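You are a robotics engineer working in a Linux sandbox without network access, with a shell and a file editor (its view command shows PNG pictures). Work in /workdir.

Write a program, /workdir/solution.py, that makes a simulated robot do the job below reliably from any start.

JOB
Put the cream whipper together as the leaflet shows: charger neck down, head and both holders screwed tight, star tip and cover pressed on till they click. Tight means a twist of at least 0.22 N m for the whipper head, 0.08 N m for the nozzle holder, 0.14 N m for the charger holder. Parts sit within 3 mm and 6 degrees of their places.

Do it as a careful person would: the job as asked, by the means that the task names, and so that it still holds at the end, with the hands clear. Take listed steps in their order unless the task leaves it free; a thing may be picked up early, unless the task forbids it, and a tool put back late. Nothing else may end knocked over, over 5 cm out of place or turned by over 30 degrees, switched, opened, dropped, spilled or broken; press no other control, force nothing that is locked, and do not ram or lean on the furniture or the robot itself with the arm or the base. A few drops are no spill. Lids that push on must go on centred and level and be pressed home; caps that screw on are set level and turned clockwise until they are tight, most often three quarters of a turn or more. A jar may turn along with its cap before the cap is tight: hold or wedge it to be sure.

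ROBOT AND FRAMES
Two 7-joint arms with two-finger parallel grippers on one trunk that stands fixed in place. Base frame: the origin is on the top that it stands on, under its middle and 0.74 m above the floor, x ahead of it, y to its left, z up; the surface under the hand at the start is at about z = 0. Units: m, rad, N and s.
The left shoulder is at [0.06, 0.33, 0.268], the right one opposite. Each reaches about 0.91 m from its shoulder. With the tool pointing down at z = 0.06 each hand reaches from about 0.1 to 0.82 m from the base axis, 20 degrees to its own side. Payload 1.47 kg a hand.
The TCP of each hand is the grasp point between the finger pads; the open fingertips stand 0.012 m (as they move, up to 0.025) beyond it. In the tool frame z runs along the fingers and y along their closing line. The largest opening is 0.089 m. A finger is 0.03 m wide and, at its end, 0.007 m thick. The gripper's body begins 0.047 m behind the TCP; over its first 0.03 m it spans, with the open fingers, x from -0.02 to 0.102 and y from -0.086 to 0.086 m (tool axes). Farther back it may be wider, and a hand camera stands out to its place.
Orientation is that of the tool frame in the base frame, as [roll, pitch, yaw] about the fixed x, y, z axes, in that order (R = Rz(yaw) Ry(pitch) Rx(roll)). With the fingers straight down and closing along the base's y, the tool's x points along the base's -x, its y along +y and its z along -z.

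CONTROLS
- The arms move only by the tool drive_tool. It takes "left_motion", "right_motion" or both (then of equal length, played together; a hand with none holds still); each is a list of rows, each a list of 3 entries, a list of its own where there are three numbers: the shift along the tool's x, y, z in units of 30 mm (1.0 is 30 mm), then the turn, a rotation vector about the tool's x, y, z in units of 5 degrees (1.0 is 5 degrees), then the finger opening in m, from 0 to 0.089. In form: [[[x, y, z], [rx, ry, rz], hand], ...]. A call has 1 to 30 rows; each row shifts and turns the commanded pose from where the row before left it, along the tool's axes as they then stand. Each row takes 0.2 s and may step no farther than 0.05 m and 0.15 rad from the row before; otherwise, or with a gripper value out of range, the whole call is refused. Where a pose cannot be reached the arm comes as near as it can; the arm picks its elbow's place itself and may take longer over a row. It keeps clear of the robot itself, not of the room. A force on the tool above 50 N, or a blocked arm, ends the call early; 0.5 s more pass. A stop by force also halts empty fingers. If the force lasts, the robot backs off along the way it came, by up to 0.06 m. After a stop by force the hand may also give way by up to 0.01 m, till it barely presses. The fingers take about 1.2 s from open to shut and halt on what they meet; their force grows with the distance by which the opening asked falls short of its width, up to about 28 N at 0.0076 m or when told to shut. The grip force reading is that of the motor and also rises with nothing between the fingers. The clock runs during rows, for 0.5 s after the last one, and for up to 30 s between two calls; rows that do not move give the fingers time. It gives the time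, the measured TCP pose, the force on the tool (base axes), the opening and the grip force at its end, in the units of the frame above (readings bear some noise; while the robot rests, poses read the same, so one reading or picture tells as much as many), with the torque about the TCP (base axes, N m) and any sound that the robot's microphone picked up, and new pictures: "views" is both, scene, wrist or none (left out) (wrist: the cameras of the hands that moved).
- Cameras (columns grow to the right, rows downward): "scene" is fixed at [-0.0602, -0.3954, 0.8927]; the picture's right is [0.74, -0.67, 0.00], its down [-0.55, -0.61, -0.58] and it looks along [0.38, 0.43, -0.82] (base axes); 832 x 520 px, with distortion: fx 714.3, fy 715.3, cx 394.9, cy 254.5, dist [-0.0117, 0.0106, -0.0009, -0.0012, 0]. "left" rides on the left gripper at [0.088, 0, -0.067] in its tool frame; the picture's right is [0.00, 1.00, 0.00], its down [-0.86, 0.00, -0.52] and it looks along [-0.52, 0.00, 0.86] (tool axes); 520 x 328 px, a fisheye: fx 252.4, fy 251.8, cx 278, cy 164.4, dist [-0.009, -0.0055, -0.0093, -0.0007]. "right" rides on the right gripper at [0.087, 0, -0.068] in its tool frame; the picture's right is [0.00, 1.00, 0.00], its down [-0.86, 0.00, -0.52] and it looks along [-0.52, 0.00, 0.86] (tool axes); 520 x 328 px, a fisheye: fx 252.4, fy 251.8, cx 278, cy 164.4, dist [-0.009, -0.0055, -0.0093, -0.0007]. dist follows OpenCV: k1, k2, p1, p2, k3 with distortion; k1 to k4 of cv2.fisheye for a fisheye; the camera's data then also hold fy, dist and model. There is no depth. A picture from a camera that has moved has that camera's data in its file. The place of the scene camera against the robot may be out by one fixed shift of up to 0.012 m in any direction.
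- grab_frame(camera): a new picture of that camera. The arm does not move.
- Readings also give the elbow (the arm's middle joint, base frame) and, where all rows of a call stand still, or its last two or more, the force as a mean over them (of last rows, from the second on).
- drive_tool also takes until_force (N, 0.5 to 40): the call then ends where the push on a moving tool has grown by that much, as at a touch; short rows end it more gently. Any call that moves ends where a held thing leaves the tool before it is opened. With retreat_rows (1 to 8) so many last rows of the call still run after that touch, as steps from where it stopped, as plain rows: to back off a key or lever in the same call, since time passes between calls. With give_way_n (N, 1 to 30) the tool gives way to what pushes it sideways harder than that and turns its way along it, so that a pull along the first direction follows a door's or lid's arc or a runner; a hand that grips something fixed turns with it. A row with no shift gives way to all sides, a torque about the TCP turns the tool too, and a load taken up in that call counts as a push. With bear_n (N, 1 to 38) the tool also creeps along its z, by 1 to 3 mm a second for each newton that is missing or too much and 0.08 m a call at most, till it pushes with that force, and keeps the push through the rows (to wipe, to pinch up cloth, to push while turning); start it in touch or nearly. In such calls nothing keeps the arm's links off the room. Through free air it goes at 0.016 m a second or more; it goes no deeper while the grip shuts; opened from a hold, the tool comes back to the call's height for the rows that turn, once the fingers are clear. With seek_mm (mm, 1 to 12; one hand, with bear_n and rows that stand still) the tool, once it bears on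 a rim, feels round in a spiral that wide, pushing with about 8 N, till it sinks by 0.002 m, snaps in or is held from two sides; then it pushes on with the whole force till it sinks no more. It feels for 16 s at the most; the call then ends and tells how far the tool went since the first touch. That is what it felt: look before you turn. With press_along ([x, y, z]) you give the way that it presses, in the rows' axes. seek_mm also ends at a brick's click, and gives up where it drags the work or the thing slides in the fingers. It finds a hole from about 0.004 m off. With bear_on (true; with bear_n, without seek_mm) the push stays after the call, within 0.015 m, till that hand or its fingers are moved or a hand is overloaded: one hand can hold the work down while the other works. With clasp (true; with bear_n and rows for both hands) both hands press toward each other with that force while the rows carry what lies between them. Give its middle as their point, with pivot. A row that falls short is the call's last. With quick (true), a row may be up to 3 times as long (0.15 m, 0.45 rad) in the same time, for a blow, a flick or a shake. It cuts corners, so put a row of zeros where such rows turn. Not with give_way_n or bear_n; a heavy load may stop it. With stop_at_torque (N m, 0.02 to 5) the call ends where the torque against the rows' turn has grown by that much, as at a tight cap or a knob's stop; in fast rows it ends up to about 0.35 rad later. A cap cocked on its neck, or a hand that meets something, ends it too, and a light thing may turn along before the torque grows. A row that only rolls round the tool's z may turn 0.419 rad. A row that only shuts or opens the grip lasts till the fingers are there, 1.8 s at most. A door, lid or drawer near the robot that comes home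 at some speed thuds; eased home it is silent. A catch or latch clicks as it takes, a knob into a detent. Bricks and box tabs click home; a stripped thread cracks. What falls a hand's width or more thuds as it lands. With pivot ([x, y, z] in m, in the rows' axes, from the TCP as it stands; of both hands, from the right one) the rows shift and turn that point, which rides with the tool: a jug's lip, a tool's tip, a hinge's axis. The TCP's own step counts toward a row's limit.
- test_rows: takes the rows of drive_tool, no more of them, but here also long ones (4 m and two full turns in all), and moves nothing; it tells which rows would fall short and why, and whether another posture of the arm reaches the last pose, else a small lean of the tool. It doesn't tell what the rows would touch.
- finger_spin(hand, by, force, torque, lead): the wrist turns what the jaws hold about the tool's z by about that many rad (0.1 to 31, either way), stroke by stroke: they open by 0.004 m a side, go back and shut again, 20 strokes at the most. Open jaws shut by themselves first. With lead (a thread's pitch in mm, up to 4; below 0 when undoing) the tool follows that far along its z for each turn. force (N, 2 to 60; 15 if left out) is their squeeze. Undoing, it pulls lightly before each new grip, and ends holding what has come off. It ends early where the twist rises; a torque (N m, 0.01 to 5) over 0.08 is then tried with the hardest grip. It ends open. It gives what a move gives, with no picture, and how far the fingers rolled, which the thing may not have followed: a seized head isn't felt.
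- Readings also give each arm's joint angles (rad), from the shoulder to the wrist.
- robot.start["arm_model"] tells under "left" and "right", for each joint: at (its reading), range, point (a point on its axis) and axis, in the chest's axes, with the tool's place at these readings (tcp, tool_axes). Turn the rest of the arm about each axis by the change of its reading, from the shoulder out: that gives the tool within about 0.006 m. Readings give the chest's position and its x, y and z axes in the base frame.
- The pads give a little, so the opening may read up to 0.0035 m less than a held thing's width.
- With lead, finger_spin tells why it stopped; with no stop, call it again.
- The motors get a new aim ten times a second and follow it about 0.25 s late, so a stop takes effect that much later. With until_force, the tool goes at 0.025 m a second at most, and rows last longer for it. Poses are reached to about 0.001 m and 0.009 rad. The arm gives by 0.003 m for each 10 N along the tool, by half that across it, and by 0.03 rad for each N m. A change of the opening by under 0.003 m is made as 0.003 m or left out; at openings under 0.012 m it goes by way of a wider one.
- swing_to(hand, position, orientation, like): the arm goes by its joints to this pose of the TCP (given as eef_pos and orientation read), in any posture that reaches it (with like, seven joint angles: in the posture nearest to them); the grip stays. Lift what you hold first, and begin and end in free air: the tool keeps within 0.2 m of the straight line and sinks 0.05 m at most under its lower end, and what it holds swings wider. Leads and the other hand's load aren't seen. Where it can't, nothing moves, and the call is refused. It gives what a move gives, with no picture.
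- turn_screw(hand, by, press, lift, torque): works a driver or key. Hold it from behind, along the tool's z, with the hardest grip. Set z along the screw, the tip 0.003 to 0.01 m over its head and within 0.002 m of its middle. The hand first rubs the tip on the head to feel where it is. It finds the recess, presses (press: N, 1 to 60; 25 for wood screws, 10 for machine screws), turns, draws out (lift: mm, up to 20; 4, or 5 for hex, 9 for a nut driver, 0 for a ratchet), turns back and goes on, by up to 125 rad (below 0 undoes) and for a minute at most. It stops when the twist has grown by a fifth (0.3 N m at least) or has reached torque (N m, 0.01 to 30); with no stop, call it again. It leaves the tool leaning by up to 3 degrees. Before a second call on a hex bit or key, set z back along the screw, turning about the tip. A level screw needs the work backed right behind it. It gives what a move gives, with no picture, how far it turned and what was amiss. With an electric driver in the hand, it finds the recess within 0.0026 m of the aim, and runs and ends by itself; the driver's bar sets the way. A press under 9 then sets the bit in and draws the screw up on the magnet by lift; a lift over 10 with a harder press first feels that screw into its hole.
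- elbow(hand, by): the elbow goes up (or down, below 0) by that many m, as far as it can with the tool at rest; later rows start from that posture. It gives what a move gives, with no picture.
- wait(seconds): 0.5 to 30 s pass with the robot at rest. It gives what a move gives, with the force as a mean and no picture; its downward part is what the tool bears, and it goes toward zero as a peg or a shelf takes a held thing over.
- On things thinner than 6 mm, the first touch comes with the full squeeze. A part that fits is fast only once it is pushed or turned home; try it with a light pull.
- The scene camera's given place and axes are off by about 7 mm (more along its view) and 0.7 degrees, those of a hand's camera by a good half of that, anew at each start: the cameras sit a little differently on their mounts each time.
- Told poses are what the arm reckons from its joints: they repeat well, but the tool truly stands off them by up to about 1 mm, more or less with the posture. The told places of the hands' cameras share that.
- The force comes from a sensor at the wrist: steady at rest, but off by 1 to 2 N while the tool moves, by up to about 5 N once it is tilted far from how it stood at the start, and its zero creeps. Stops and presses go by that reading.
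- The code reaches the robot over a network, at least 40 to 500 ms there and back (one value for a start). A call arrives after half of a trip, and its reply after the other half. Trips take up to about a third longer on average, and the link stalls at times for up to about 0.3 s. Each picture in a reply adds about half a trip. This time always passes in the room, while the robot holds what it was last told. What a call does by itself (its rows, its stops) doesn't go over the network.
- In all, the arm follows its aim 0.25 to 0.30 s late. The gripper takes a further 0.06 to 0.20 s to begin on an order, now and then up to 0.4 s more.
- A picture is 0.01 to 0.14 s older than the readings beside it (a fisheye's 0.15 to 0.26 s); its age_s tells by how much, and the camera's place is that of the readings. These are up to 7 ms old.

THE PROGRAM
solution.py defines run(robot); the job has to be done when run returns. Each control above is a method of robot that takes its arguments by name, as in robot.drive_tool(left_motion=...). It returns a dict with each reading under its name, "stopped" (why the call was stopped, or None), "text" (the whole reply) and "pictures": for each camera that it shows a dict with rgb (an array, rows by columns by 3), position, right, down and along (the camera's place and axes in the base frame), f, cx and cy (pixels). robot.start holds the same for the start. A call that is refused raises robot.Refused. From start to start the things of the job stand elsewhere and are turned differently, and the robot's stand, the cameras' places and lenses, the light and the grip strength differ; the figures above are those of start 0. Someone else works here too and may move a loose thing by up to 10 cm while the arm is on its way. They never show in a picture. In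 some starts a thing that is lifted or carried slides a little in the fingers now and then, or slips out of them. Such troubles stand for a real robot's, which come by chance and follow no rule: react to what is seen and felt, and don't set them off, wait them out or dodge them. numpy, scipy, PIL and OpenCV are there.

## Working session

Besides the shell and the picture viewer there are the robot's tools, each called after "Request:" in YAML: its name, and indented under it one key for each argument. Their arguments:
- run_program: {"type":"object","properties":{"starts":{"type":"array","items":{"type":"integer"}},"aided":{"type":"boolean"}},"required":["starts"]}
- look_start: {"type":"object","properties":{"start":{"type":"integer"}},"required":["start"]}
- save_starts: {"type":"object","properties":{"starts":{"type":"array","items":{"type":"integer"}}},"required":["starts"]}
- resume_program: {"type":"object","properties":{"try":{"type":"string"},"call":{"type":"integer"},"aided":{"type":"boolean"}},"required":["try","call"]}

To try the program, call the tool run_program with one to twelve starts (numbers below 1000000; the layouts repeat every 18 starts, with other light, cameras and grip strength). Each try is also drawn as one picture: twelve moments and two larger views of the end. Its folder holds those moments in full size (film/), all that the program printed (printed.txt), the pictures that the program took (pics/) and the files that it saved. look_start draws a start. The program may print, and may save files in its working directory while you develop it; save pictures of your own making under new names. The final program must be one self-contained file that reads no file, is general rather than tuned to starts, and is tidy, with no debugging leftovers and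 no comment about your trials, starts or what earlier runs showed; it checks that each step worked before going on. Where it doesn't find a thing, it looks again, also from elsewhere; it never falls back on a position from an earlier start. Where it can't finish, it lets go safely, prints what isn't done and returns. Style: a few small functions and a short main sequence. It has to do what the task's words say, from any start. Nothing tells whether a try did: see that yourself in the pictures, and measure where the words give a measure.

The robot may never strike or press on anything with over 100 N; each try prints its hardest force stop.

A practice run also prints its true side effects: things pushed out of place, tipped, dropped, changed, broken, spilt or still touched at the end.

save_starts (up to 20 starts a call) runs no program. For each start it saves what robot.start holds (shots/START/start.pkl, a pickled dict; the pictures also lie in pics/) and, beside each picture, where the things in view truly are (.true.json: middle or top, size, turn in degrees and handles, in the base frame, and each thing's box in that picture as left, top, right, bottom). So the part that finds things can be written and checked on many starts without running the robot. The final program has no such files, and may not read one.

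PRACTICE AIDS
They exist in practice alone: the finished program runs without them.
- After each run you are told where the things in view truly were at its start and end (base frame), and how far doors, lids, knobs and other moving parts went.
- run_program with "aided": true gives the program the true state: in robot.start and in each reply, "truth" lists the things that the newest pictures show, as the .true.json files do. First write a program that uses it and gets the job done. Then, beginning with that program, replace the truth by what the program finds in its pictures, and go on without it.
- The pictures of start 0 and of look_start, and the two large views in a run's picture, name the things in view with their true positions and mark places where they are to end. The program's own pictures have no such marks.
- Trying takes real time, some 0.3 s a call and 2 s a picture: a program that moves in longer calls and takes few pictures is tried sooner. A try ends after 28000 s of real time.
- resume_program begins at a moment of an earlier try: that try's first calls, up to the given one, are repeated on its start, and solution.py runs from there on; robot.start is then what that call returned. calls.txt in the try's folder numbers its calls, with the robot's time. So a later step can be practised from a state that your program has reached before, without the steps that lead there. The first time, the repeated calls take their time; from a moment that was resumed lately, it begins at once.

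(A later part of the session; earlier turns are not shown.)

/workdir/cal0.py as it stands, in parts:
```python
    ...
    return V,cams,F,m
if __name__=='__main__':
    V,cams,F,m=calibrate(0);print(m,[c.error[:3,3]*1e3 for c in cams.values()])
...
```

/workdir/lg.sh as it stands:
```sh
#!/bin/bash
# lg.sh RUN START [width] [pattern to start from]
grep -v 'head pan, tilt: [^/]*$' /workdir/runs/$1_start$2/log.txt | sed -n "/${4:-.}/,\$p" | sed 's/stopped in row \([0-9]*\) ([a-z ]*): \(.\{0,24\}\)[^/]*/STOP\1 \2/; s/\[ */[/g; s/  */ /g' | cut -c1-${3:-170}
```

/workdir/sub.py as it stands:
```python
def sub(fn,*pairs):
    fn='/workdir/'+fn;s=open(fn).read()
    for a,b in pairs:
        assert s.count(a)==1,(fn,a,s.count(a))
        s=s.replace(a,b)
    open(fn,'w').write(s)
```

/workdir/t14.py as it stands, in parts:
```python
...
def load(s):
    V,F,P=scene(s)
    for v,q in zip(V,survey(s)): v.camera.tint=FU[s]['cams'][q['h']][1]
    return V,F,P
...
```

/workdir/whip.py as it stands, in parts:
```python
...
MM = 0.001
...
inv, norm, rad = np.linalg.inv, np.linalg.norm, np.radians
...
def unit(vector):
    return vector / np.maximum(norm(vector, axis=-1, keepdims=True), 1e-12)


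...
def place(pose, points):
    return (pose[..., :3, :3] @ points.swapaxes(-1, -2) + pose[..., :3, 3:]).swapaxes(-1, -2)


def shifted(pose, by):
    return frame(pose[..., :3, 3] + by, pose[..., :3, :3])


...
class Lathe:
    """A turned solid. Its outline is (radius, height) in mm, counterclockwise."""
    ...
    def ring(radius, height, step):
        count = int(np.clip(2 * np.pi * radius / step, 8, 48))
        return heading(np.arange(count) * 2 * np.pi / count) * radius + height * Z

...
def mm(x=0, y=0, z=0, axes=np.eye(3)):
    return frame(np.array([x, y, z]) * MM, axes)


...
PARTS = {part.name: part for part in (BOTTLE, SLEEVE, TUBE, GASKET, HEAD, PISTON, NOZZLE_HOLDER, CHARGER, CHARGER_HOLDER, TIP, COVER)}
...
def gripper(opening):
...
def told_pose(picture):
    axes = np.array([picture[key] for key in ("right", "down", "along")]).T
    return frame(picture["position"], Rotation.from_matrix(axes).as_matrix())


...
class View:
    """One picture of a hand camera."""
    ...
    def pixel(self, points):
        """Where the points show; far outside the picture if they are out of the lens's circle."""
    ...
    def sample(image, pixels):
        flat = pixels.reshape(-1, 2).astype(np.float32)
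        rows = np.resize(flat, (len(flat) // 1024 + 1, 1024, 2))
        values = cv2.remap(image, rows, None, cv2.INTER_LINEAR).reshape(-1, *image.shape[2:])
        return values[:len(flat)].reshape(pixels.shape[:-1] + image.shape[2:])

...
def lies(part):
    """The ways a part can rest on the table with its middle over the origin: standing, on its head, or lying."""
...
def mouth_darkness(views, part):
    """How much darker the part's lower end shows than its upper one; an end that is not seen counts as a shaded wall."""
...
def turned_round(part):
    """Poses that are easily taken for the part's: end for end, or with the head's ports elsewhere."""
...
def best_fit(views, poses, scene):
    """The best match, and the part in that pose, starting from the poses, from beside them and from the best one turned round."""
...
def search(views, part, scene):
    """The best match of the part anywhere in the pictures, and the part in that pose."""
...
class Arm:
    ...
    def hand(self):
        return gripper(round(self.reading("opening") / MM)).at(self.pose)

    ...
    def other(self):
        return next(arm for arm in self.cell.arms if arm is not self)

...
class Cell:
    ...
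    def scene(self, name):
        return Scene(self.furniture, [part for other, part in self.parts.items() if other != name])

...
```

```bash
cd /workdir && grep -n "PALM" whip.py | cut -c1-160 && grep -n "def descent" whip.py && ./lg.sh 049 9 210 '=== cover' | head -70
```

```text
708:PALM = np.vstack([grid(*np.linspace(box.low, box.high, 3).T).reshape(-1, 3) for box, _ in gripper(60).solids[8:12]])
776:        links, hand = self.links(postures), place(self.chain(postures)[0], PALM)
821:    def descent(self, tools, lift, opening):
=== cover #900 t1370 wall2805
 note cover 0.57 at[130.7 -189.2 19.3] err[0.7 -1.2 0.3] tilt91/89
 #915 review cover cpu0
 plan cover left lean105 z19 w20+16 cpu8
 route1 left cpu2 n0 reach_for
 #930 picked cover o20.4
 route1 right cpu1 n0 watch
 #941 sight whipper 0.47 d[-0.1 -2.2 0. ] err[-0.9 -0.3 0. ] tilt0/0
 #941 find_in_hand cover 0.41 d[-0.3 0.3 0.7] err[1.2 -0.9 1.8] tilt0/179 | whipper 0.53 d[1. -0.3 0. ] err[0.7 -0.8 0. ] tilt0/0 rel[-15.3 -2.9 242.3] tilt0.1
 #946 find_in_hand cover 0.38 d[0. -0.1 0.1] err[0.5 -0.6 1.8] tilt0/179 | whipper 0.53 d[0.2 -0.1 0. ] err[1. -1.1 0. ] tilt0/0 rel[-17.6 0.4 227.3] tilt0.3
 #996 lower False z221.9 F[-0.1 0.3 0.2]
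 #1001 sight whipper 0.47 d[-2.3 1.2 0. ] err[-1.3 0.2 0. ] tilt0/0
 #1001 find_in_hand cover 0.37 d[0. 0. 0.1] err[0.7 -0.9 1.4] tilt0/179 | whipper 0.54 d[0.2 -0.2 0. ] err[0.8 -0.6 0. ] tilt0/0 rel[-17.4 3.2 231.9] tilt0.3
 #1006 find_in_hand cover 0.43 d[0. -0. 0.] err[0.9 -0.7 1.7] tilt0/179 | whipper 0.52 d[0.1 -0.1 -0. ] err[0.9 -1. 0. ] tilt0/0 rel[-18. -0.7 227.2] tilt0.2
 #1011 find_in_hand cover 0.40 d[0. -0. 0.1] err[1. -0.5 1.7] tilt0/179 | whipper 0.52 d[0.1 -0. 0. ] err[0.9 -0.9 0. ] tilt0/0 rel[-17.3 0.3 227.2] tilt0.2
 #1061 lower False z221.7 F[-0.2 0.3 0.6]
 #1062 TROUBLE the cover does not go down into its place <run>fit_part>put_on>
Trouble with the cover: the cover does not go down into its place.
 #1062 > take_stock
 route1 left cpu2 n0 park
 note bottle 0.49 at[207.6 49.2 111. ] err[-0.3 -0.4 1. ] tilt0/0
 #1084 review bottle cpu13
 #1084 > put_down
 #1088 1633s w3330 put_down drive l {'until_force': 3} p[235. 342.3 41. ] F[-0.2 -0.6 0.6] Mz-0.010 o20.4 g28 j7 0.68 STOP15 the force on the tool ch
 note cover 0.52 at[231.9 346.6 20.4] err[-1.1 0.6 1.4] tilt91/90
 #1105 review cover cpu0
 plan cover right lean90 z17 w20+16 cpu2
 #1120 picked cover o20.0
 route1 left cpu1 n0 watch
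 #1130 sight whipper 0.54 d[-2.3 2.6 0. ] err[-2.3 2.1 0. ] tilt0/0
 #1130 find_in_hand cover 0.55 d[-0.3 0.1 -0. ] err[1.1 -0.8 1.6] tilt0/179 | whipper 0.58 d[0.7 -0.2 -0. ] err[-0.4 0.1 0. ] tilt0/0 rel[-17.7 0.7 242.1] tilt0.0
 #1135 find_in_hand cover 0.57 d[0.2 -0.1 0. ] err[1.9 -0.6 1.5] tilt0/179 | whipper 0.59 d[0.3 -0.1 0. ] err[1.2 -0.4 0. ] tilt0/0 rel[-16.8 0.1 227. ] tilt0.0
 #1140 find_in_hand cover 0.55 d[0.1 0. 0. ] err[2.4 -0.5 1.5] tilt0/179 | whipper 0.58 d[0. -0.2 0. ] err[1.5 -0.3 0. ] tilt0/0 rel[-18. -0.1 227. ] tilt0.1
 #1190 lower False z221.2 F[0.3 -0.7 1.6]
 #1195 sight whipper 0.53 d[-3.6 3.2 0. ] err[-2.1 1.9 0. ] tilt0/0
 #1195 find_in_hand cover 0.55 d[0.6 -0. 0.3] err[1.5 -1.3 1.3] tilt0/179 | whipper 0.59 d[1.2 -0.5 0. ] err[0.2 -1.2 0. ] tilt0/0 rel[-18.7 2.9 231.8] tilt0.0
 #1200 find_in_hand cover 0.54 d[0.2 0. -0. ] err[2.4 -1.3 1. ] tilt0/179 | whipper 0.58 d[0.1 -0. 0. ] err[1.2 -1.4 0. ] tilt0/0 rel[-17.3 -0.2 227.5] tilt0.0
 #1250 lower False z221.2 F[0.2 -0.1 1.2]
 #1251 TROUBLE the cover does not go down into its place <run>fit_part>put_on>
Trouble with the cover: the cover does not go down into its place.
 #1251 > take_stock
 route1 left cpu1 n0 look_round
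 route1 left cpu1 n0 look_round
 note bottle 0.53 at[207.1 52.1 111.4] err[-0.7 1.5 1.4] tilt0/0
 #1270 review bottle cpu13
 #1270 > put_down
 #1274 1873s w3778 put_down drive r {'until_force': 3} p[219.5 -417.7 30.6] F[-0.1 0.3 1.1] Mz-0.050 o20.0 g28 j7 -1.56 STOP14 the force on the tool ch
 note cover 0.62 at[214.9 -420.7 10.3] err[0.9 -0.7 0.3] tilt89/89
 #1290 review cover cpu0
 plan cover right lean90 z15 w20+8 cpu1
 #1297 sight cover 0.61 d[-1. 1.9 0. ] err[-0.1 1.2 0.3] tilt89/89
 #1302 picked cover o20.4
 #1312 find_in_hand cover 0.57 d[0.2 -0.1 0.2] err[2. -0.5 0.8] tilt0/1 | whipper 0.56 d[-0.1 -0.1 0. ] err[1.8 -1.1 0. ] tilt0/0 rel[-16.1 -1.9 244.3] tilt0.0
 #1317 find_in_hand cover 0.54 d[0.1 0. -0. ] err[2. -0.4 0.3] tilt0/1 | whipper 0.57 d[-0.1 -0. -0. ] err[1.3 -1. 0. ] tilt0/0 rel[-17.8 0. 226.8] tilt0.0
 #1318 lower True z197.8 F[0. -0.2 1.7]
 #1327 push<15 clicked False z211.3
 #1333 inspect cover 0.57 d[0.2 0.3 -0. ] err[1.8 -0.5 -0.6] tilt1/0 | whipper 0.58 d[-0.1 -0.1 0. ] err[1.2 -1.1 0. ] tilt0/0 rel[-17.9 0.2 196.9] tilt1.2
 #1333 > press_home
 #1343 sight whipper 0.60 d[-3. 2. 0.] err[-1.7 0.9 0. ] tilt0/0
 #1355 1984s w3938 nudge drive l p[225.8 57.1 248.1] F[-0.5 1.6 17. ] Mz0.000 o0.0 g22 j7 1.06 heard: snap
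 #1360 push<37 clicked True z248.5
 #1372 inspect cover 0.64 d[0.2 -0.1 -0.6] err[0. 1.7 0.2] tilt1/0 | whipper 0.59 d[1.2 0.3 0. ] err[-0.6 1.1 0. ] tilt0/0 rel[-18. 0.1 196.7] tilt1.0
The whipper is put together.
TILTS whipper bottle:0 grip sleeve:0 measuring tube:0 gasket:0 valve piston:0 cream charger:0 whipper head:0 nozzle holder:0 charger holder:0 star tip:0 tip cover:0
END #1374 t2007 wall3972 cpu267 rss355
```

```bash
cd /workdir && python - <<'EOF'
import cv2,glob,numpy as np
rows=[]
for f in ['runs/049_start9/o0915_rev_cover.jpg','runs/049_start9/o1105_rev_cover.jpg','runs/049_start9/o1290_rev_cover.jpg']+sorted(glob.glob('runs/049_start8/o*_rev_cover.jpg'))[:1]:
    im=cv2.imread(f);print(f,im.shape);rows.append(im)
cv2.imwrite('v/cov.png',np.vstack(rows))
EOF
cat src/c_vision.py | sed -n 1,190p
```

```text
runs/049_start9/o0915_rev_cover.jpg (300, 900, 3)
runs/049_start9/o1105_rev_cover.jpg (300, 900, 3)
runs/049_start9/o1290_rev_cover.jpg (300, 900, 3)
runs/049_start8/o0941_rev_cover.jpg (300, 900, 3)


# ---------------------------------------------------------------- pictures

def told_pose(picture):
    axes = np.array([picture[key] for key in ("right", "down", "along")]).T
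    return frame(picture["position"], Rotation.from_matrix(axes).as_matrix())


class Camera:
    """A hand camera: its place on the tool as told, and by how much that turns out to be off."""

    def __init__(self, picture, tool):
        self.told, self.error, self.tint = inv(tool) @ told_pose(picture), HERE, np.zeros(3)

    @property
    def mount(self):
        return self.told @ self.error


class View:
    """One picture of a hand camera."""

    def __init__(self, picture, camera, hand, other_hand, offset=0):
        self.lens, self.camera, self.hand, self.other_hand = picture, camera, hand, other_hand
        self.told, self.offset = told_pose(picture), np.zeros(3) + offset
        rgb = cv2.GaussianBlur(picture["rgb"].astype(np.float32), (0, 0), 0.7)
        tone = rgb @ np.float32([[0.5, 1.4, 0.6], [0.5, -1.4, 0.6], [0.3, 0, -1.2]])
        level = cv2.GaussianBlur(rgb.mean(2), (0, 0), 5)[..., None] + 20
        self.slopes = [cv2.Sobel(tone, -1, 1 - k, k, scale=1 / 8) / level for k in (0, 1)]
        self.hues = np.log(rgb + 6) @ np.float32([[1, 0, 1 / 3], [-1, -1, 1 / 3], [0, 1, 1 / 3]])

    @property
    def pose(self):
        return shifted(self.told @ self.camera.error, self.offset)

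    @property
    def eye(self):
        return self.pose[:3, 3]

    def pixel(self, points):
        """Where the points show; far outside the picture if they are out of the lens's circle."""
        pose, lens = self.pose, self.lens
        local = (points - pose[:3, 3]) @ pose[:3, :3]
        aside = np.hypot(local[..., 0], local[..., 1])
        angle = np.arctan2(aside, local[..., 2])
        scale = angle * np.polyval([*lens["dist"][::-1], 1], angle ** 2) / np.maximum(aside, 1e-9)
        pixels = local[..., :2] * scale[..., None] * [lens["f"], lens["fy"]] + [lens["cx"], lens["cy"]]
        return np.where(angle[..., None] < 1.03, pixels, -99)

    def clear(self):
        """The pixels that the camera's own hand does not cover."""
        mask = np.zeros(self.hues.shape[:2], np.uint8)
        for box, at in self.hand.solids[:8]:
            pixels = self.pixel(place(self.hand.pose @ at, box.surface))
            pixels = pixels[pixels[:, 0] > -99]
            if len(pixels) > 2:
                cv2.fillConvexPoly(mask, cv2.convexHull(pixels.round().astype(np.int32)), 1)
        mask[0] = mask[-16:] = mask[:, [0, -1]] = 1
        return cv2.distanceTransform(1 - mask, cv2.DIST_L2, 3)

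    @staticmethod
    def sample(image, pixels):
        flat = pixels.reshape(-1, 2).astype(np.float32)
        rows = np.resize(flat, (len(flat) // 1024 + 1, 1024, 2))
        values = cv2.remap(image, rows, None, cv2.INTER_LINEAR).reshape(-1, *image.shape[2:])
        return values[:len(flat)].reshape(pixels.shape[:-1] + image.shape[2:])

    def shows(self, points, margin=3):
        return self.sample(self.clear, self.pixel(points)) > margin

    def likeness(self, colour):
        """For each pixel, from 0 to 1, how well it goes with the colour."""
        mean, leeway = np.float32(colour)
        return np.exp(-0.5 * (((self.hues - np.float32(self.camera.tint) - mean) / leeway) ** 2).sum(2))

    def uncovered(self, things):
        """1 for the pixels that show none of the things, and 0 for the others."""
        mask = np.ones(self.hues.shape[:2], np.float32)
        for solid, at in [(solid, thing.pose @ at) for thing in things for solid, at in thing.solids]:
            pixels = self.pixel(place(at, solid.surface))
            pixels = pixels[pixels[:, 0] > -99]
            if len(pixels) > 2:
                cv2.fillConvexPoly(mask, cv2.convexHull(pixels.round().astype(np.int32)), 0)
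        return mask

    def hidden(self, points, things):
        """Which of the points lie behind one of the things, or behind the other hand."""
        towards, hidden = unit(self.eye - points), np.zeros(len(points), bool)
        for thing in (*things, self.other_hand):
            along = ((thing.centre - points) * towards).sum(1)
            near = (norm(points + along[:, None] * towards - thing.centre, axis=1) < thing.size) & ~hidden
            if near.any():
                steps = np.linspace(0, 1, 40) ** 1.6
                first = np.maximum(along[near] - thing.size, 0.7 * MM)
                last = np.clip(along[near] + thing.size, 0.7 * MM, norm(self.eye - points[near], axis=1) - 0.02)
                path = (first[:, None] + (last - first)[:, None] * steps)[..., None] * towards[near, None]
                hidden[near] = thing.gap(points[near, None] + path, 0).min(1) < -0.15 * MM
        return hidden


class Edges:
    """The edges that a view shows across a thing's expected contour, up to `reach` pixels from it."""

    def __init__(self, view, thing, others, reach, margin=3):
        self.view, self.thing = view, thing
        points, tangents = thing.contour(view.eye)
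        keep = view.shows(points, margin)
        keep[keep] = ~view.hidden(points[keep], [thing, *others])
        self.points, tangents = points[keep], tangents[keep]
        self.pixels = view.pixel(self.points)
        rate = (view.pixel(self.points[:, None] + 1e-5 * np.eye(3)) - self.pixels[:, None]) / 1e-5
        along = unit(np.einsum("nk,nkp->np", tangents, rate))
        self.across = along @ [[0, 1], [-1, 0]]
        self.rate = np.einsum("nkp,np->nk", rate, self.across)
        steps = np.arange(-reach - 1, reach + 1.1, 0.5)
        spots = (self.pixels[:, None, None] + steps[:, None, None] * self.across[:, None, None]
                 + np.array([[-1.2], [0], [1.2]]) * along[:, None, None])
        slope = np.stack([view.sample(image, spots).mean(2) for image in view.slopes], -1)
        strength = norm(np.einsum("nscp,np->nsc", slope, self.across), axis=-1)
        aslant = norm(np.einsum("nscp,np->nsc", slope, along), axis=-1)
        before, here, after = strength[:, :-2], strength[:, 1:-1], strength[:, 2:]
        peak = (here > before) & (here >= after)
        self.offsets = steps[1:-1] + peak * 0.25 * (after - before) / np.maximum(2 * here - before - after, 1e-9)
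        clean = np.maximum(here - 1.5 * aslant[:, 1:-1], 0) ** 2
        self.weights = peak * clean / (clean + 0.035 ** 2)

    def nearest(self, expected, width):
        """For each point, where its edge lies and how far that can be trusted."""
        share = self.weights * np.exp(-0.5 * ((self.offsets - expected[:, None]) / width) ** 2)
        total = share.sum(1)
        return (share * self.offsets).sum(1) / np.maximum(total, 1e-9), total / (total + 0.3)

    def match(self):
        return (self.weights * np.exp(-0.5 * (self.offsets / 0.8) ** 2)).max(1, initial=0)


FREE = np.array([0.01, 0.01, 0.01, 0.3, 0.3, 0.3])
LEVEL = np.array([0.01, 0.01, 0, 0, 0, 0.3])
NUDGE = np.array([0.003, 0.003, 0, 0, 0, 0.045])


def fit(views, loose, others=(), reaches=(6, 3, 2), mounts=0, drift=0, axes=np.eye(3)):
    """Move the things in `loose` (thing: how far it may shift and turn in `axes`) till their contours lie on the pictures' edges.

    With `mounts` the cameras may also move on their tools, and with `drift` each picture's place may shift by that much.
    Returns how well each thing matches, from 0 to 1.
    """
    things, cameras = list(loose), list(dict.fromkeys(view.camera for view in views))
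    slack = np.concatenate([*loose.values(), np.tile(mounts * np.array([4 * MM] * 3 + [0.01] * 3), len(cameras)),
                            np.outer(np.zeros(len(views)) + drift, [1, 1, 1, 0, 0, 0]).ravel()])
    moved = np.zeros(len(slack))
    for reach in reaches:
        found = [Edges(view, thing, [other for other in (*things, *others) if other is not thing], reach, reach + 1)
                 for thing in things for view in views]
        blocks = []
        for edges in found:
            block = np.zeros((len(edges.points), len(slack) // 6, 6))
            pose, rate = edges.view.pose, edges.rate
            block[:, things.index(edges.thing)] = np.c_[rate @ axes, np.cross(edges.points - edges.thing.centre, rate) @ axes]
            block[:, len(things) + cameras.index(edges.view.camera)] = -np.c_[
                rate @ pose[:3, :3], np.cross(edges.points - pose[:3, 3], rate) @ pose[:3, :3]]
            block[:, len(things) + len(cameras) + views.index(edges.view), :3] = -rate
            blocks.append(block.reshape(-1, len(slack))[:, slack > 0] * slack[slack > 0])
        rates, step = np.vstack(blocks), np.zeros((slack > 0).sum())
        for width in np.geomspace(reach * 0.6, max(0.6, reach * 0.2), 8):
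            seen, trust = map(np.concatenate, zip(*[e.nearest(b @ step, width) for e, b in zip(found, blocks)]))
            weighed = rates.T * trust / (3 * width ** 2)
            step = np.linalg.solve(weighed @ rates + np.eye(len(step)), weighed @ seen - moved[slack > 0])
        change = np.zeros(len(slack))
        change[slack > 0] = step
        moved += change
        twists = iter((change * slack).reshape(-1, 6))
        for thing, twist in zip(things, twists):
            thing.pose = twisted(thing.pose, np.r_[axes @ twist[:3], axes @ twist[3:]], thing.centre)
        for camera, twist in zip(cameras, twists):
            camera.error = camera.error @ frame(twist[:3], turn(twist[3:]))
        for view, twist in zip(views, twists):
            view.offset = view.offset + twist[:3]
    return [match(views, thing, [other for other in (*things, *others) if other is not thing]) for thing in things]


def matches(views, thing, others):
    return np.concatenate([Edges(view, thing, others, 2).match() for view in views])


def match(views, thing, others=()):
    values = matches(views, thing, others)
    return values.sum() / (len(values) + 10)
```

View /workdir/v/cov.png

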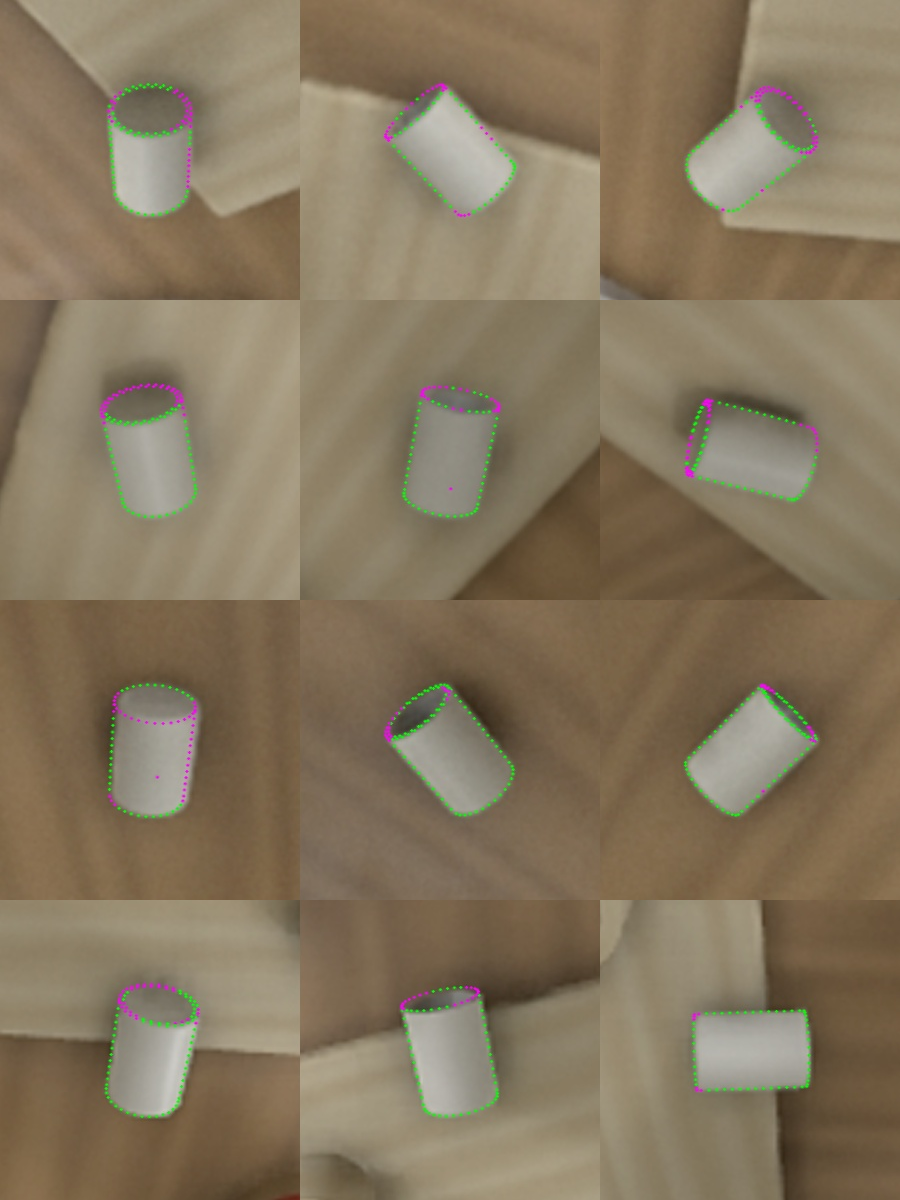

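```bash
cd /workdir && cat src/cc_search.py
```

```text
# ---------------------------------------------------------------- finding things

SPINS = frame(axes=turn(rad(np.arange(0, 360, 15))[:, None] * Z))
CELL = 4 * MM
FLOOR = grid(np.arange(0.02, 0.62, CELL), np.arange(-0.52, 0.58, CELL), [0])[:, :, 0]
LAYERS = np.arange(2.5, 60, 5) * MM

# Mean and leeway of redness, blueness and lightness, against the wood of the boards.
RED, BLUE = ((0.9, 0.03, -1), (0.3, 0.12, 1)), ((-0.4, 0.6, -0.6), (0.18, 0.2, 1))
BRASS, PINK = ((0.1, -0.65, -0.6), (0.1, 0.22, 1)), ((0.38, 0.22, -0.4), (0.13, 0.14, 1))
BLACK, WHITE = ((-0.06, 0.17, -1.1), (0.07, 0.1, 0.3)), ((-0.07, 0.17, 0), (0.05, 0.07, 0.4))
STEEL = ((-0.07, 0.17, -0.4), (0.05, 0.07, 1))
COLOURS = {"sleeve": RED, "gasket": BLUE, "charger": PINK, "star tip": RED, "charger holder": BLACK, "bottle": STEEL,
           "piston": BRASS, "head": BRASS, "measuring tube": WHITE, "cover": WHITE, "nozzle holder": STEEL, "whipper": RED}
# Polished walls mirror the wood, so the bottle is sought by its mouth and the head by its ports.
MARKS = {"bottle": Thing("mouth", [rod((0, 0, 108), (0, 0, 118), 21)]), "head": Thing("ports", HEAD.solids[1:3]),
         "whipper": Thing("sleeve", [rod((0, 0, 12), (0, 0, 57), 29.5)]),
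         "cover": Thing("bulk", [rod((0, 0, 0), (0, 0, 29), 10.2)]), "nozzle holder": Thing("bulk", [rod((0, 0, 0), (0, 0, 32), 11.2)])}


def find_pale(paleness, inner, outer):
    """Where on the floor's map a pale rectangle stands out best against a larger one around it; both are (x, y) corners in mm."""
    cells, best = grid(*[np.arange(-60, 61) * CELL] * 2, [0])[:, :, 0], (-np.inf, HERE)
    for axes in turn(rad(np.arange(-21, 22, 1.5))[:, None] * Z):
        inside, around = [Box((*low, -1), (*high, 1)).gap(cells @ axes) < 0 for low, high in (inner, outer)]
        around &= ~inside
        inside &= ndimage.binary_dilation(around, iterations=4)
        score = cv2.filter2D(paleness, -1, inside / inside.sum() - around / around.sum())
        best = max(best, (score.max(), frame(FLOOR.reshape(-1, 3)[score.argmax()], axes)), key=lambda pair: pair[0])
    return best[1]


def find_furniture(views):
    """The two boards and the leaflet. Their edges also set the cameras right, and the boards' wood gives their tint."""
    floor = FLOOR + 7 * MM * Z
    maps = np.array([np.where(view.shows(floor), view.sample(view.hues, view.pixel(floor)) @ [-1, 1, 0], np.nan) for view in views])
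    cameras = {view.camera: [other.camera is view.camera for other in views] for view in views}
    for own in cameras.values():
        maps[own] -= np.nanpercentile(maps[own], 25)
    paleness = np.ma.median(np.ma.masked_invalid(maps), 0).filled(0)
    leaflet = LEAFLET.at(find_pale(np.minimum(paleness, 0.5) * (paleness > 0.36), ((0, -210), (16, 210)), ((-16, -226), (16, 226))))
    paleness, poses = np.minimum(paleness, 0.28) * (place(inv(leaflet.pose), FLOOR)[..., 0] < 0), []
    for _ in range(2):
        poses.append(find_pale(paleness, ((-135, -100), (135, 100)), ((-151, -116), (151, 116))))
        paleness = paleness * (RIGHT_BOARD.at(poses[-1]).gap(FLOOR) > 0.01)
    right, left = sorted(poses, key=lambda pose: pose[1, 3])
    loose = {LEFT_BOARD.at(left): LEVEL, RIGHT_BOARD.at(right): LEVEL, leaflet: FREE}
    if min(fit(views, loose, reaches=(14, 8, 4, 3, 2), mounts=1)) < 0.3:
        raise Trouble("the boards and the leaflet were not made out")
    wood = np.vstack([place(board.pose, grid(np.arange(-120, 121, 8), np.arange(-88, 89, 8), [9]).reshape(-1, 3) * MM)
                      for board in list(loose)[:2]])
    for camera, own in cameras.items():
        camera.tint = np.median(np.vstack([view.sample(view.hues, view.pixel(wood[view.shows(wood)]))
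                                           for view in itertools.compress(views, own)]), 0)
    return list(loose)


class Scene:
    """What a search can count on: the boards, the leaflet, and the other things whose places are known."""

    def __init__(self, furniture, others):
        self.boards, self.leaflet, self.others = furniture[:2], furniture[2], list(others)
        ahead, aside, _ = place(inv(self.leaflet.pose), FLOOR).transpose(2, 0, 1)
        self.bare = np.float32(((ahead < 0) | (np.abs(aside) > 0.215) & (ahead < 0.19)) & (TRUNK.gap(FLOOR) > 0.01))

    def ground(self, points):
        """The height of the table, board or peg under the points."""
        over = [np.any([board.gap(points * [1, 1, 0] + up * Z, MM) < 0 for board in self.boards], 0) for up in (5 * MM, 15 * MM)]
        return 9 * MM * over[0] + 10 * MM * over[1]


def settled(part, scene):
    """The part as it would stand or lie at rest, with its middle where it is."""
    if part.pose[2, 3] > 0.08:
        return part
    level = np.sign(part.axis[2]) * Z if abs(part.axis[2]) > 0.7 else unit(part.axis * [1, 1, 0])
    part = part.at(twisted(part.pose, np.r_[0, 0, 0, np.cross(part.axis, level)], part.centre))
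    slopes = grid(*[np.tan(rad(np.arange(-24, 24.1, 1.5)))] * 2, [0]).reshape(-1, 3)
    for _ in range(2):
        points, middle = place(part.pose, part.surface[::len(part.surface) // 500 + 1]), place(part.pose, part.middle[None] * Z)[0]
        lifts = (scene.ground(points) - points[:, 2] - slopes @ (points - middle).T).max(1)
        best = (lifts + 0.5 * MM * norm(slopes, axis=1)).argmin()
        part = part.at(twisted(part.pose, np.r_[lifts[best] * Z, np.cross(slopes[best], Z)], middle))
    return part


def lies(part):
    """The ways a part can rest on the table with its middle over the origin: standing, on its head, or lying."""
    yaws = rad(np.arange(0, 360, 15))
    ways = [(0, yaw) for yaw in yaws[:1 if len(part.solids) == 1 else None]]
    if part.name not in ("bottle", "whipper"):
        ways += [(np.pi / 2, yaw) for yaw in yaws] + [(np.pi, 0)] * (part.name not in ("sleeve", "gasket"))
    things = [part.at(frame(axes=turn(yaw * Z) @ turn(tilt * Y))) for tilt, yaw in ways]
    return [thing.at(shifted(thing.pose, -np.r_[thing.centre[:2], place(thing.pose, thing.surface)[:, 2].min()])) for thing in things]


def votes(views, colour, heights, scene):
    """For each height over the floor's map, the share of the pictures that show the colour there, with bare wood behind."""
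    cells = FLOOR[:, :, None] + heights[..., None] * Z
    total, count = np.zeros((2, *heights.shape), np.float32)
    for view in views:
        near = view.shows(cells.mean(2), 0) & (norm(FLOOR - view.eye, axis=2) < 0.55)
        pixels, rays = view.pixel(cells[near]), cells[near] - view.eye
        behind = view.eye - rays * view.eye[2] / np.minimum(rays[..., 2:], -MM)
        counts = (view.sample((view.clear > 2) * view.uncovered([scene.leaflet, *scene.others]), pixels)
                  * view.sample(scene.bare, (behind - FLOOR[0, 0])[..., 1::-1] / CELL))
        total[near] += counts * view.sample(view.likeness(colour), pixels)
        count[near] += counts
    return total / (count + 2)


def guesses(views, part, scene):
    """For each of the places that show most of the part's colour, the likeliest poses there."""
    mark, layers = MARKS.get(part.name, part), LAYERS + 0.08 * (part.name == "bottle")
    share = votes(views, COLOURS[part.name], np.minimum(scene.ground(FLOOR), 9 * MM)[..., None] + layers, scene) ** 1.5
    cells, scores, ways = grid(*[np.arange(-16, 17) * CELL] * 2, layers), [], lies(part)
    for way in ways:
        gaps = mark.at(way.pose).gap(cells)
        inside, around = gaps < 1.5 * MM, (5 * MM < gaps) & (gaps < 12 * MM)
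        kernel = np.float32(inside / inside.sum() - around / around.sum())
        scores.append(sum(cv2.filter2D(share[..., k], -1, kernel[..., k]) for k in range(len(layers)) if kernel[..., k].any()))
    scores = np.array(scores) * scene.bare
    least, rising = 0.3 * scores.max(), np.array([way.axis[2] for way in ways])
    lying, standing = np.abs(rising) < 0.5, rising > 0.5
    while scores.max() > least:
        near = norm(FLOOR - FLOOR.reshape(-1, 3)[scores.max(0).argmax()], axis=2) < 0.6 * mark.size
        best, spots = scores[:, near].max(1), FLOOR[near][scores[:, near].argmax(1)]
        ranks = np.argsort(-best)
        yield [part.at(shifted(ways[k].pose, spots[k])) for k in dict.fromkeys([*ranks[:2], *ranks[lying[ranks]][:4], *ranks[standing[ranks]][:1]])]
        scores[:, ndimage.binary_dilation(near, iterations=4)] = 0


def nearest_views(views, thing, count=6):
    views = [view for view in views if view.shows(thing.centre, 8)]
    return sorted(views, key=lambda view: norm(view.eye - thing.centre))[:count]


def mouth_darkness(views, part):
    """How much darker the part's lower end shows than its upper one; an end that is not seen counts as a shaded wall."""
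    points, shades = place(part.pose, part.surface), []
    wall = np.percentile([view.sample(view.hues, view.pixel(points))[:, 2] for view in views], 85) - 0.35
    for end, out in zip(place(part.pose, np.outer([0, part.solids[0][0].height], Z)), (-part.axis, part.axis)):
        seen = [view.sample(view.hues, view.pixel(end))[2] for view in views if unit(view.eye - end) @ out > 0.3 and view.shows(end)]
        shades.append(np.median(seen) if seen else wall)
    return shades[1] - shades[0]


def refined(views, part, scene):
    """How well the part matches the pictures once it is fitted to their edges, at rest if that goes with them, and the part so."""
    part = settled(part, scene)
    views, things = nearest_views(views, part), scene.boards + scene.others
    if not views:
        return 0, part
    free = fit(views, {part: FREE * [1, 1, 0.3, 0.4, 0.4, 1]}, things, reaches=(5, 3))[0] - 0.06, part
    part = settled(part, scene)
    resting = fit(views, {part: FREE * [0.3, 0.3, 0.05, 0.1, 0.1, 0.5]}, things, reaches=(2,))[0], part
    score, part = best_of([free, resting])
    if part.name in ("cover", "charger holder"):
        score += 0.15 * np.clip(mouth_darkness(views, part), -0.4, 0.4)
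    return score + 0.05 * (part.name == "piston") * part.axis[2], part


def best_of(results):
    return max(results, key=lambda result: result[0], default=(0, None))


def turned_round(part):
    """Poses that are easily taken for the part's: end for end, or with the head's ports elsewhere."""
    if part.name == "whipper":
        return [part.at(part.pose @ spin) for spin in SPINS[1:]]
    middle, half = part.middle[2] * Z, turn(np.pi * (Y if len(part.solids) == 1 else Z))
    shifts = {"bottle": [], "sleeve": [], "gasket": [], "nozzle holder": [-8], "charger": [0, -8]}.get(part.name, [0])
    return [part.at(part.pose @ frame(middle + along * MM * Z, half) @ frame(-middle)) for along in shifts]


def best_fit(views, poses, scene):
    """The best match, and the part in that pose, starting from the poses, from beside them and from the best one turned round."""
    best = best_of([refined(views, part, scene) for part in poses])
    for part in (poses[0], best[1]):
        if best[0] < 0.55:
            best = best_of([best, *[refined(views, part.at(shifted(part.pose, 6 * MM * side)), scene) for side in (X, Y, -X, -Y)]])
    return best_of([best, *[refined(views, part, scene) for part in turned_round(best[1])]])


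def search(views, part, scene):
    """The best match of the part anywhere in the pictures, and the part in that pose."""
    best = 0, None
    for poses in itertools.islice(guesses(views, part, scene), 4):
        if best[0] < 0.48:
            best = best_of([best, best_fit(views, poses, scene)])
    return best
```

```bash
cd /workdir && cat runs/049_start9/pics/$(ls runs/049_start9/pics | grep json | sed -n 50p) | head -c 700; echo; cat > covset.py <<'EOF'
import pickle,sys,warnings,re,glob,json,os
warnings.simplefilter('ignore')
sys.path.insert(0,'/workdir')
from whip import *
def view_of(f,cell):
    j=json.load(open(f[:-4]+'.json'));j={k:np.array(v) if isinstance(v,list) else v for k,v in j.items()}
    j['rgb']=cv2.imread(f)[...,::-1].copy();arm=cell.arms['right' in os.path.basename(f)]
    tool=told_pose(j)@inv(arm.camera.told)
    return View(j,arm.camera,gripper(89).at(tool),gripper(89).at(arm.other.home))
def reviews(run,name):
    log=open(run+'/log.txt').read();ck=f"{run}/ck_{name.replace(' ','_')}.pkl"
    if not os.path.exists(ck): return
    cell=pickle.load(open(ck,'rb'))[0]
    pics=sorted((int(os.path.basename(f).split('_')[0]),f) for f in glob.glob(run+'/pics/*.png') if 'scene' not in f)
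    for m in re.finditer(rf'#(\d+) review {name} ',log):
        n=int(m[1]);fs=[f for k,f in pics if k<=n][-3:]
        at=re.findall(rf'note {name} [\d.]+ at\[([^\]]*)\]',log[:m.start()])[-1]
        nxt=re.search(rf'find_in_hand {name} [^|]*tilt\d+/(\d+)|review {name}',log[m.end():])
        yield n,cell,[view_of(f,cell) for f in fs],np.array(at.split(),float)*MM,(nxt and nxt[1] and int(nxt[1])<90)
if __name__=='__main__':
    out=[]
    for run in sorted(glob.glob('runs/049_start*')):
        for name in ('cover','charger holder'):
            for n,cell,views,at,right in reviews(run,name):
                p=cell.parts[name]
                if norm(p.centre-at)<0.01: s,p=best_fit(views,[p],cell.scene(name))
                else: s,p=best_fit(views,[w.at(shifted(w.pose,at*[1,1,0])) for w in lies(p)[1:13]],cell.scene(name))
                print(run[5:],name,n,round(s,2),np.round(p.axis,1),right,round(mouth_darkness(views,p),2),flush=True)
                if right is not None:
                    out.append((run,name,n,[(v.lens,v.camera,v.hand.pose) for v in views],(p if right else turned_round(p)[0]).pose))
    pickle.dump(out,open('covset.pkl','wb'))
EOF
python covset.py
```

```text
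{"position": [0.3342, 0.1167, 0.1916], "right": [0.4362, -0.8998, 0.0018], "down": [-0.252, -0.1201, 0.9603], "along": [-0.8639, -0.4192, -0.2792], "f": 252.4, "cx": 278.0, "cy": 164.4, "fy": 251.8, "dist": [-0.009, -0.0055, -0.0093, -0.0007], "model": "fisheye", "age_s": 0.212}
049_start0 cover 921 0.47 [ 0.3 -0.9 -0. ] True 1.09
049_start0 charger holder 661 0.66 [ 1.  -0.3  0.1] True -0.03
049_start1 cover 883 0.7 [-0.1 -1.  -0. ] True 0.33
049_start1 charger holder 658 0.72 [-1.  -0.1  0. ] True 0.07
049_start12 cover 985 0.19 [-0.9  0.3  0. ] True 0.0
049_start12 charger holder 706 0.74 [-0.5 -0.9  0. ] None 0.0
049_start12 charger holder 738 0.18 [ 1.   0.1 -0. ] None 0.07
049_start12 charger holder 750 0.18 [-1.   0.3  0. ] True 0.42
049_start13 cover 892 0.29 [ 0.4  0.9 -0. ] False 0.42
049_start13 cover 1089 0 [1. 0. 0.] True 0.0
049_start13 charger holder 619 0.73 [-0.6 -0.8  0. ] True 1.53
049_start15 cover 948 0.58 [ 0.3  0.9 -0. ] True 0.0
049_start15 charger holder 664 0.33 [ 0.1  1.  -0. ] True 0.0
049_start16 cover 882 0.68 [-0. -1.  0.] None 0.94
049_start16 cover 919 0.34 [0.9 0.4 0. ] True 0.0
049_start16 charger holder 667 0.63 [1.  0.1 0. ] True 0.0
049_start17 cover 886 0 [ 0.9 -0.4  0. ] False 0.0
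049_start17 cover 1065 0 [1. 0. 0.] True 0.0
049_start17 charger holder 657 0.73 [0.1 1.  0.2] True 0.0
049_start8 cover 941 0 [-0.  1. -0.] False 0.0
049_start8 cover 1117 0.28 [-0.7  0.7  0. ] True 0.33
049_start8 charger holder 652 0.76 [-1.   0.2  0. ] True 1.35
049_start9 cover 915 0.59 [-0.5 -0.8  0. ] False 0.34
049_start9 cover 1105 0.22 [-1. -0. -0.] False 0.0
049_start9 cover 1290 0.23 [0.7 0.7 0. ] True 0.08
049_start9 charger holder 679 0.64 [ 1.   0.3 -0.1] True 0.31
```

```bash
cd /workdir && ls runs/049_start9/pics/*.png | wc -l; grep -c 'look wait' runs/049_start9/calls_full.txt; ls runs/049_start9/pics/ | grep png | sort -n | tail -12 | tr '\n' ' '; grep grab_frame runs/049_start9/calls.txt | tail -5
```

```text
209
206
1354_right.png 1362_right.png 1375_right.png 1377_left.png 1380_right.png 1382_left.png 1396_right.png 1398_left.png 1408_left.png 1430_left.png 1433_left.png 1438_left.png 1333 1955.4 s grab_frame
1343 1974.4 s grab_frame
1365 1993.7 s grab_frame
1368 1997.1 s grab_frame
1372 2002.0 s grab_frame
```

```bash
cd /workdir && python - <<'EOF'
from sub import sub
sub('covset.py',("n=int(m[1]);fs=[f for k,f in pics if k<=n][-3:]","n=int(m[1]);k=sum(int(a)<n for a in re.findall(r'#(\\d+) \\S+ \\S+ look wait',open(run+'/calls_full.txt').read()));fs=[f for j,f in pics if j>0][:k][-3:]"))
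EOF
python covset.py
```

```text
049_start0 cover 921 0.54 [-0.8  0.6  0. ] True 0.72
049_start0 charger holder 661 0.62 [ 0.9 -0.3  0. ] True -0.11
049_start1 cover 883 0.6 [-0. -1.  0.] True 0.43
049_start1 charger holder 658 0.87 [-1.  -0.1  0. ] True 0.83
049_start12 cover 985 0.71 [-1.   0.3  0. ] True 0.84
049_start12 charger holder 706 0.66 [0.5 0.9 0. ] None 0.03
049_start12 charger holder 738 0.71 [-0.7  0.8  0. ] None 1.52
049_start12 charger holder 750 0.68 [-0.7  0.8  0. ] True 0.68
049_start13 cover 892 0.54 [-0.1 -1.  -0. ] False 0.16
049_start13 cover 1089 0.72 [-1.  -0.2 -0. ] True 0.83
049_start13 charger holder 619 0.69 [-0.6 -0.8  0. ] True 0.99
049_start15 cover 948 0.52 [0.4 0.9 0. ] True 0.11
049_start15 charger holder 664 0.61 [ 0.1  1.  -0. ] True -0.2
049_start16 cover 882 0.65 [-0. -1.  0.] None 0.82
049_start16 cover 919 0.48 [ 1.  -0.3  0. ] True -0.08
049_start16 charger holder 667 0.54 [1.  0.2 0. ] True -1.11
049_start17 cover 886 0.53 [-0.9  0.4 -0. ] False 0.29
049_start17 cover 1065 0.69 [-0.3 -1.   0. ] True 0.86
049_start17 charger holder 657 0.64 [0.1 1.  0.2] True -0.08
049_start8 cover 941 0.61 [-0.  1. -0.] False 0.23
049_start8 cover 1117 0.67 [-0.5 -0.9  0. ] True 0.43
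049_start8 charger holder 652 0.67 [-1.   0.2  0. ] True -0.09
049_start9 cover 915 0.57 [-0.5 -0.9 -0. ] False 0.45
049_start9 cover 1105 0.53 [-0.9 -0.5 -0. ] False 0.28
049_start9 cover 1290 0.62 [-0.2 -1.   0. ] True 0.59
049_start9 charger holder 679 0.67 [-0.9 -0.3  0. ] True 1.15
```

```bash
cd /workdir && cat > covfeat.py <<'EOF'
import pickle,sys,warnings
warnings.simplefilter('ignore')
sys.path.insert(0,'/workdir')
from whip import *
D=pickle.load(open('covset.pkl','rb'));rows=[]
for run,name,n,vs,pose in D:
    if name!=sys.argv[1]: continue
    views=[View(l,c,gripper(89).at(h),gripper(89).at(mm(0,0,2000))) for l,c,h in vs];part=PARTS[name].at(pose);sol=part.solids[0][0]
    txt='';ims=[]
    for tag,z,out in (('MOUTH',0,-part.axis),('top',sol.height,part.axis)):
        disc=place(pose,np.vstack([Lathe.ring(r*sol.radius,z,MM) for r in (0.2,0.45,0.65)]));end=disc.mean(0);txt+=f' | {tag}'
        for v in views:
            f=unit(v.eye-end)@out
            if f>0.15:
                L=v.sample(v.hues,v.pixel(disc))[:,2];txt+=f' f{f:.2f} m{L.mean():.2f} sd{L.std():.3f};'
    for v in views:
        u=v.pixel(part.centre);ims.append(cv2.resize(cv2.getRectSubPix(v.lens['rgb'][...,::-1].copy(),(64,64),tuple(map(float,u))),None,fx=3,fy=3,interpolation=cv2.INTER_CUBIC))
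        m=(v.pixel(pose[:3,3]-0.008*part.axis)-u)*3+96;cv2.circle(ims[-1],tuple(m.astype(int).tolist()),3,(0,0,255),-1)
    rows.append(np.hstack(ims));print(run[9:],n,txt)
rows+=[rows[0]*0]*(len(rows)%2)
cv2.imwrite('v/cov.png',np.vstack([np.hstack(rows[k:k+2]) for k in range(0,len(rows),2)]))
EOF
python covfeat.py cover
```

```text
start0 921  | MOUTH f0.47 m3.89 sd0.162; | top f0.48 m4.64 sd0.084;
start1 883  | MOUTH f0.45 m4.19 sd0.285; | top f0.48 m4.48 sd0.051;
start12 985  | MOUTH f0.45 m3.87 sd0.168; | top f0.28 m4.73 sd0.056;
start13 892  | MOUTH f0.45 m4.44 sd0.168; | top f0.44 m4.36 sd0.066;
start13 1089  | MOUTH f0.47 m3.88 sd0.169; f0.54 m3.94 sd0.208; | top f0.21 m4.80 sd0.105;
start15 948  | MOUTH f0.45 m4.16 sd0.144; | top f0.48 m4.32 sd0.061;
start16 919  | MOUTH f0.44 m4.49 sd0.140; | top f0.49 m4.49 sd0.054;
start17 886  | MOUTH f0.45 m4.60 sd0.134; | top f0.48 m4.37 sd0.039;
start17 1065  | MOUTH f0.37 m3.99 sd0.166; f0.16 m4.19 sd0.128; | top f0.47 m4.83 sd0.069;
start8 941  | MOUTH f0.23 m4.18 sd0.221; | top f0.50 m4.47 sd0.071;
start8 1117  | MOUTH f0.43 m4.11 sd0.213; f0.19 m4.25 sd0.300; | top f0.44 m4.52 sd0.084;
start9 915  | MOUTH f0.20 m4.40 sd0.103; | top f0.65 m4.26 sd0.088; f0.48 m4.37 sd0.067;
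start9 1105  | MOUTH f0.26 m4.33 sd0.053; | top f0.47 m4.23 sd0.079; f0.18 m4.29 sd0.090;
start9 1290  | MOUTH f0.34 m3.98 sd0.188; f0.15 m4.27 sd0.147; | top f0.48 m4.51 sd0.081;
```

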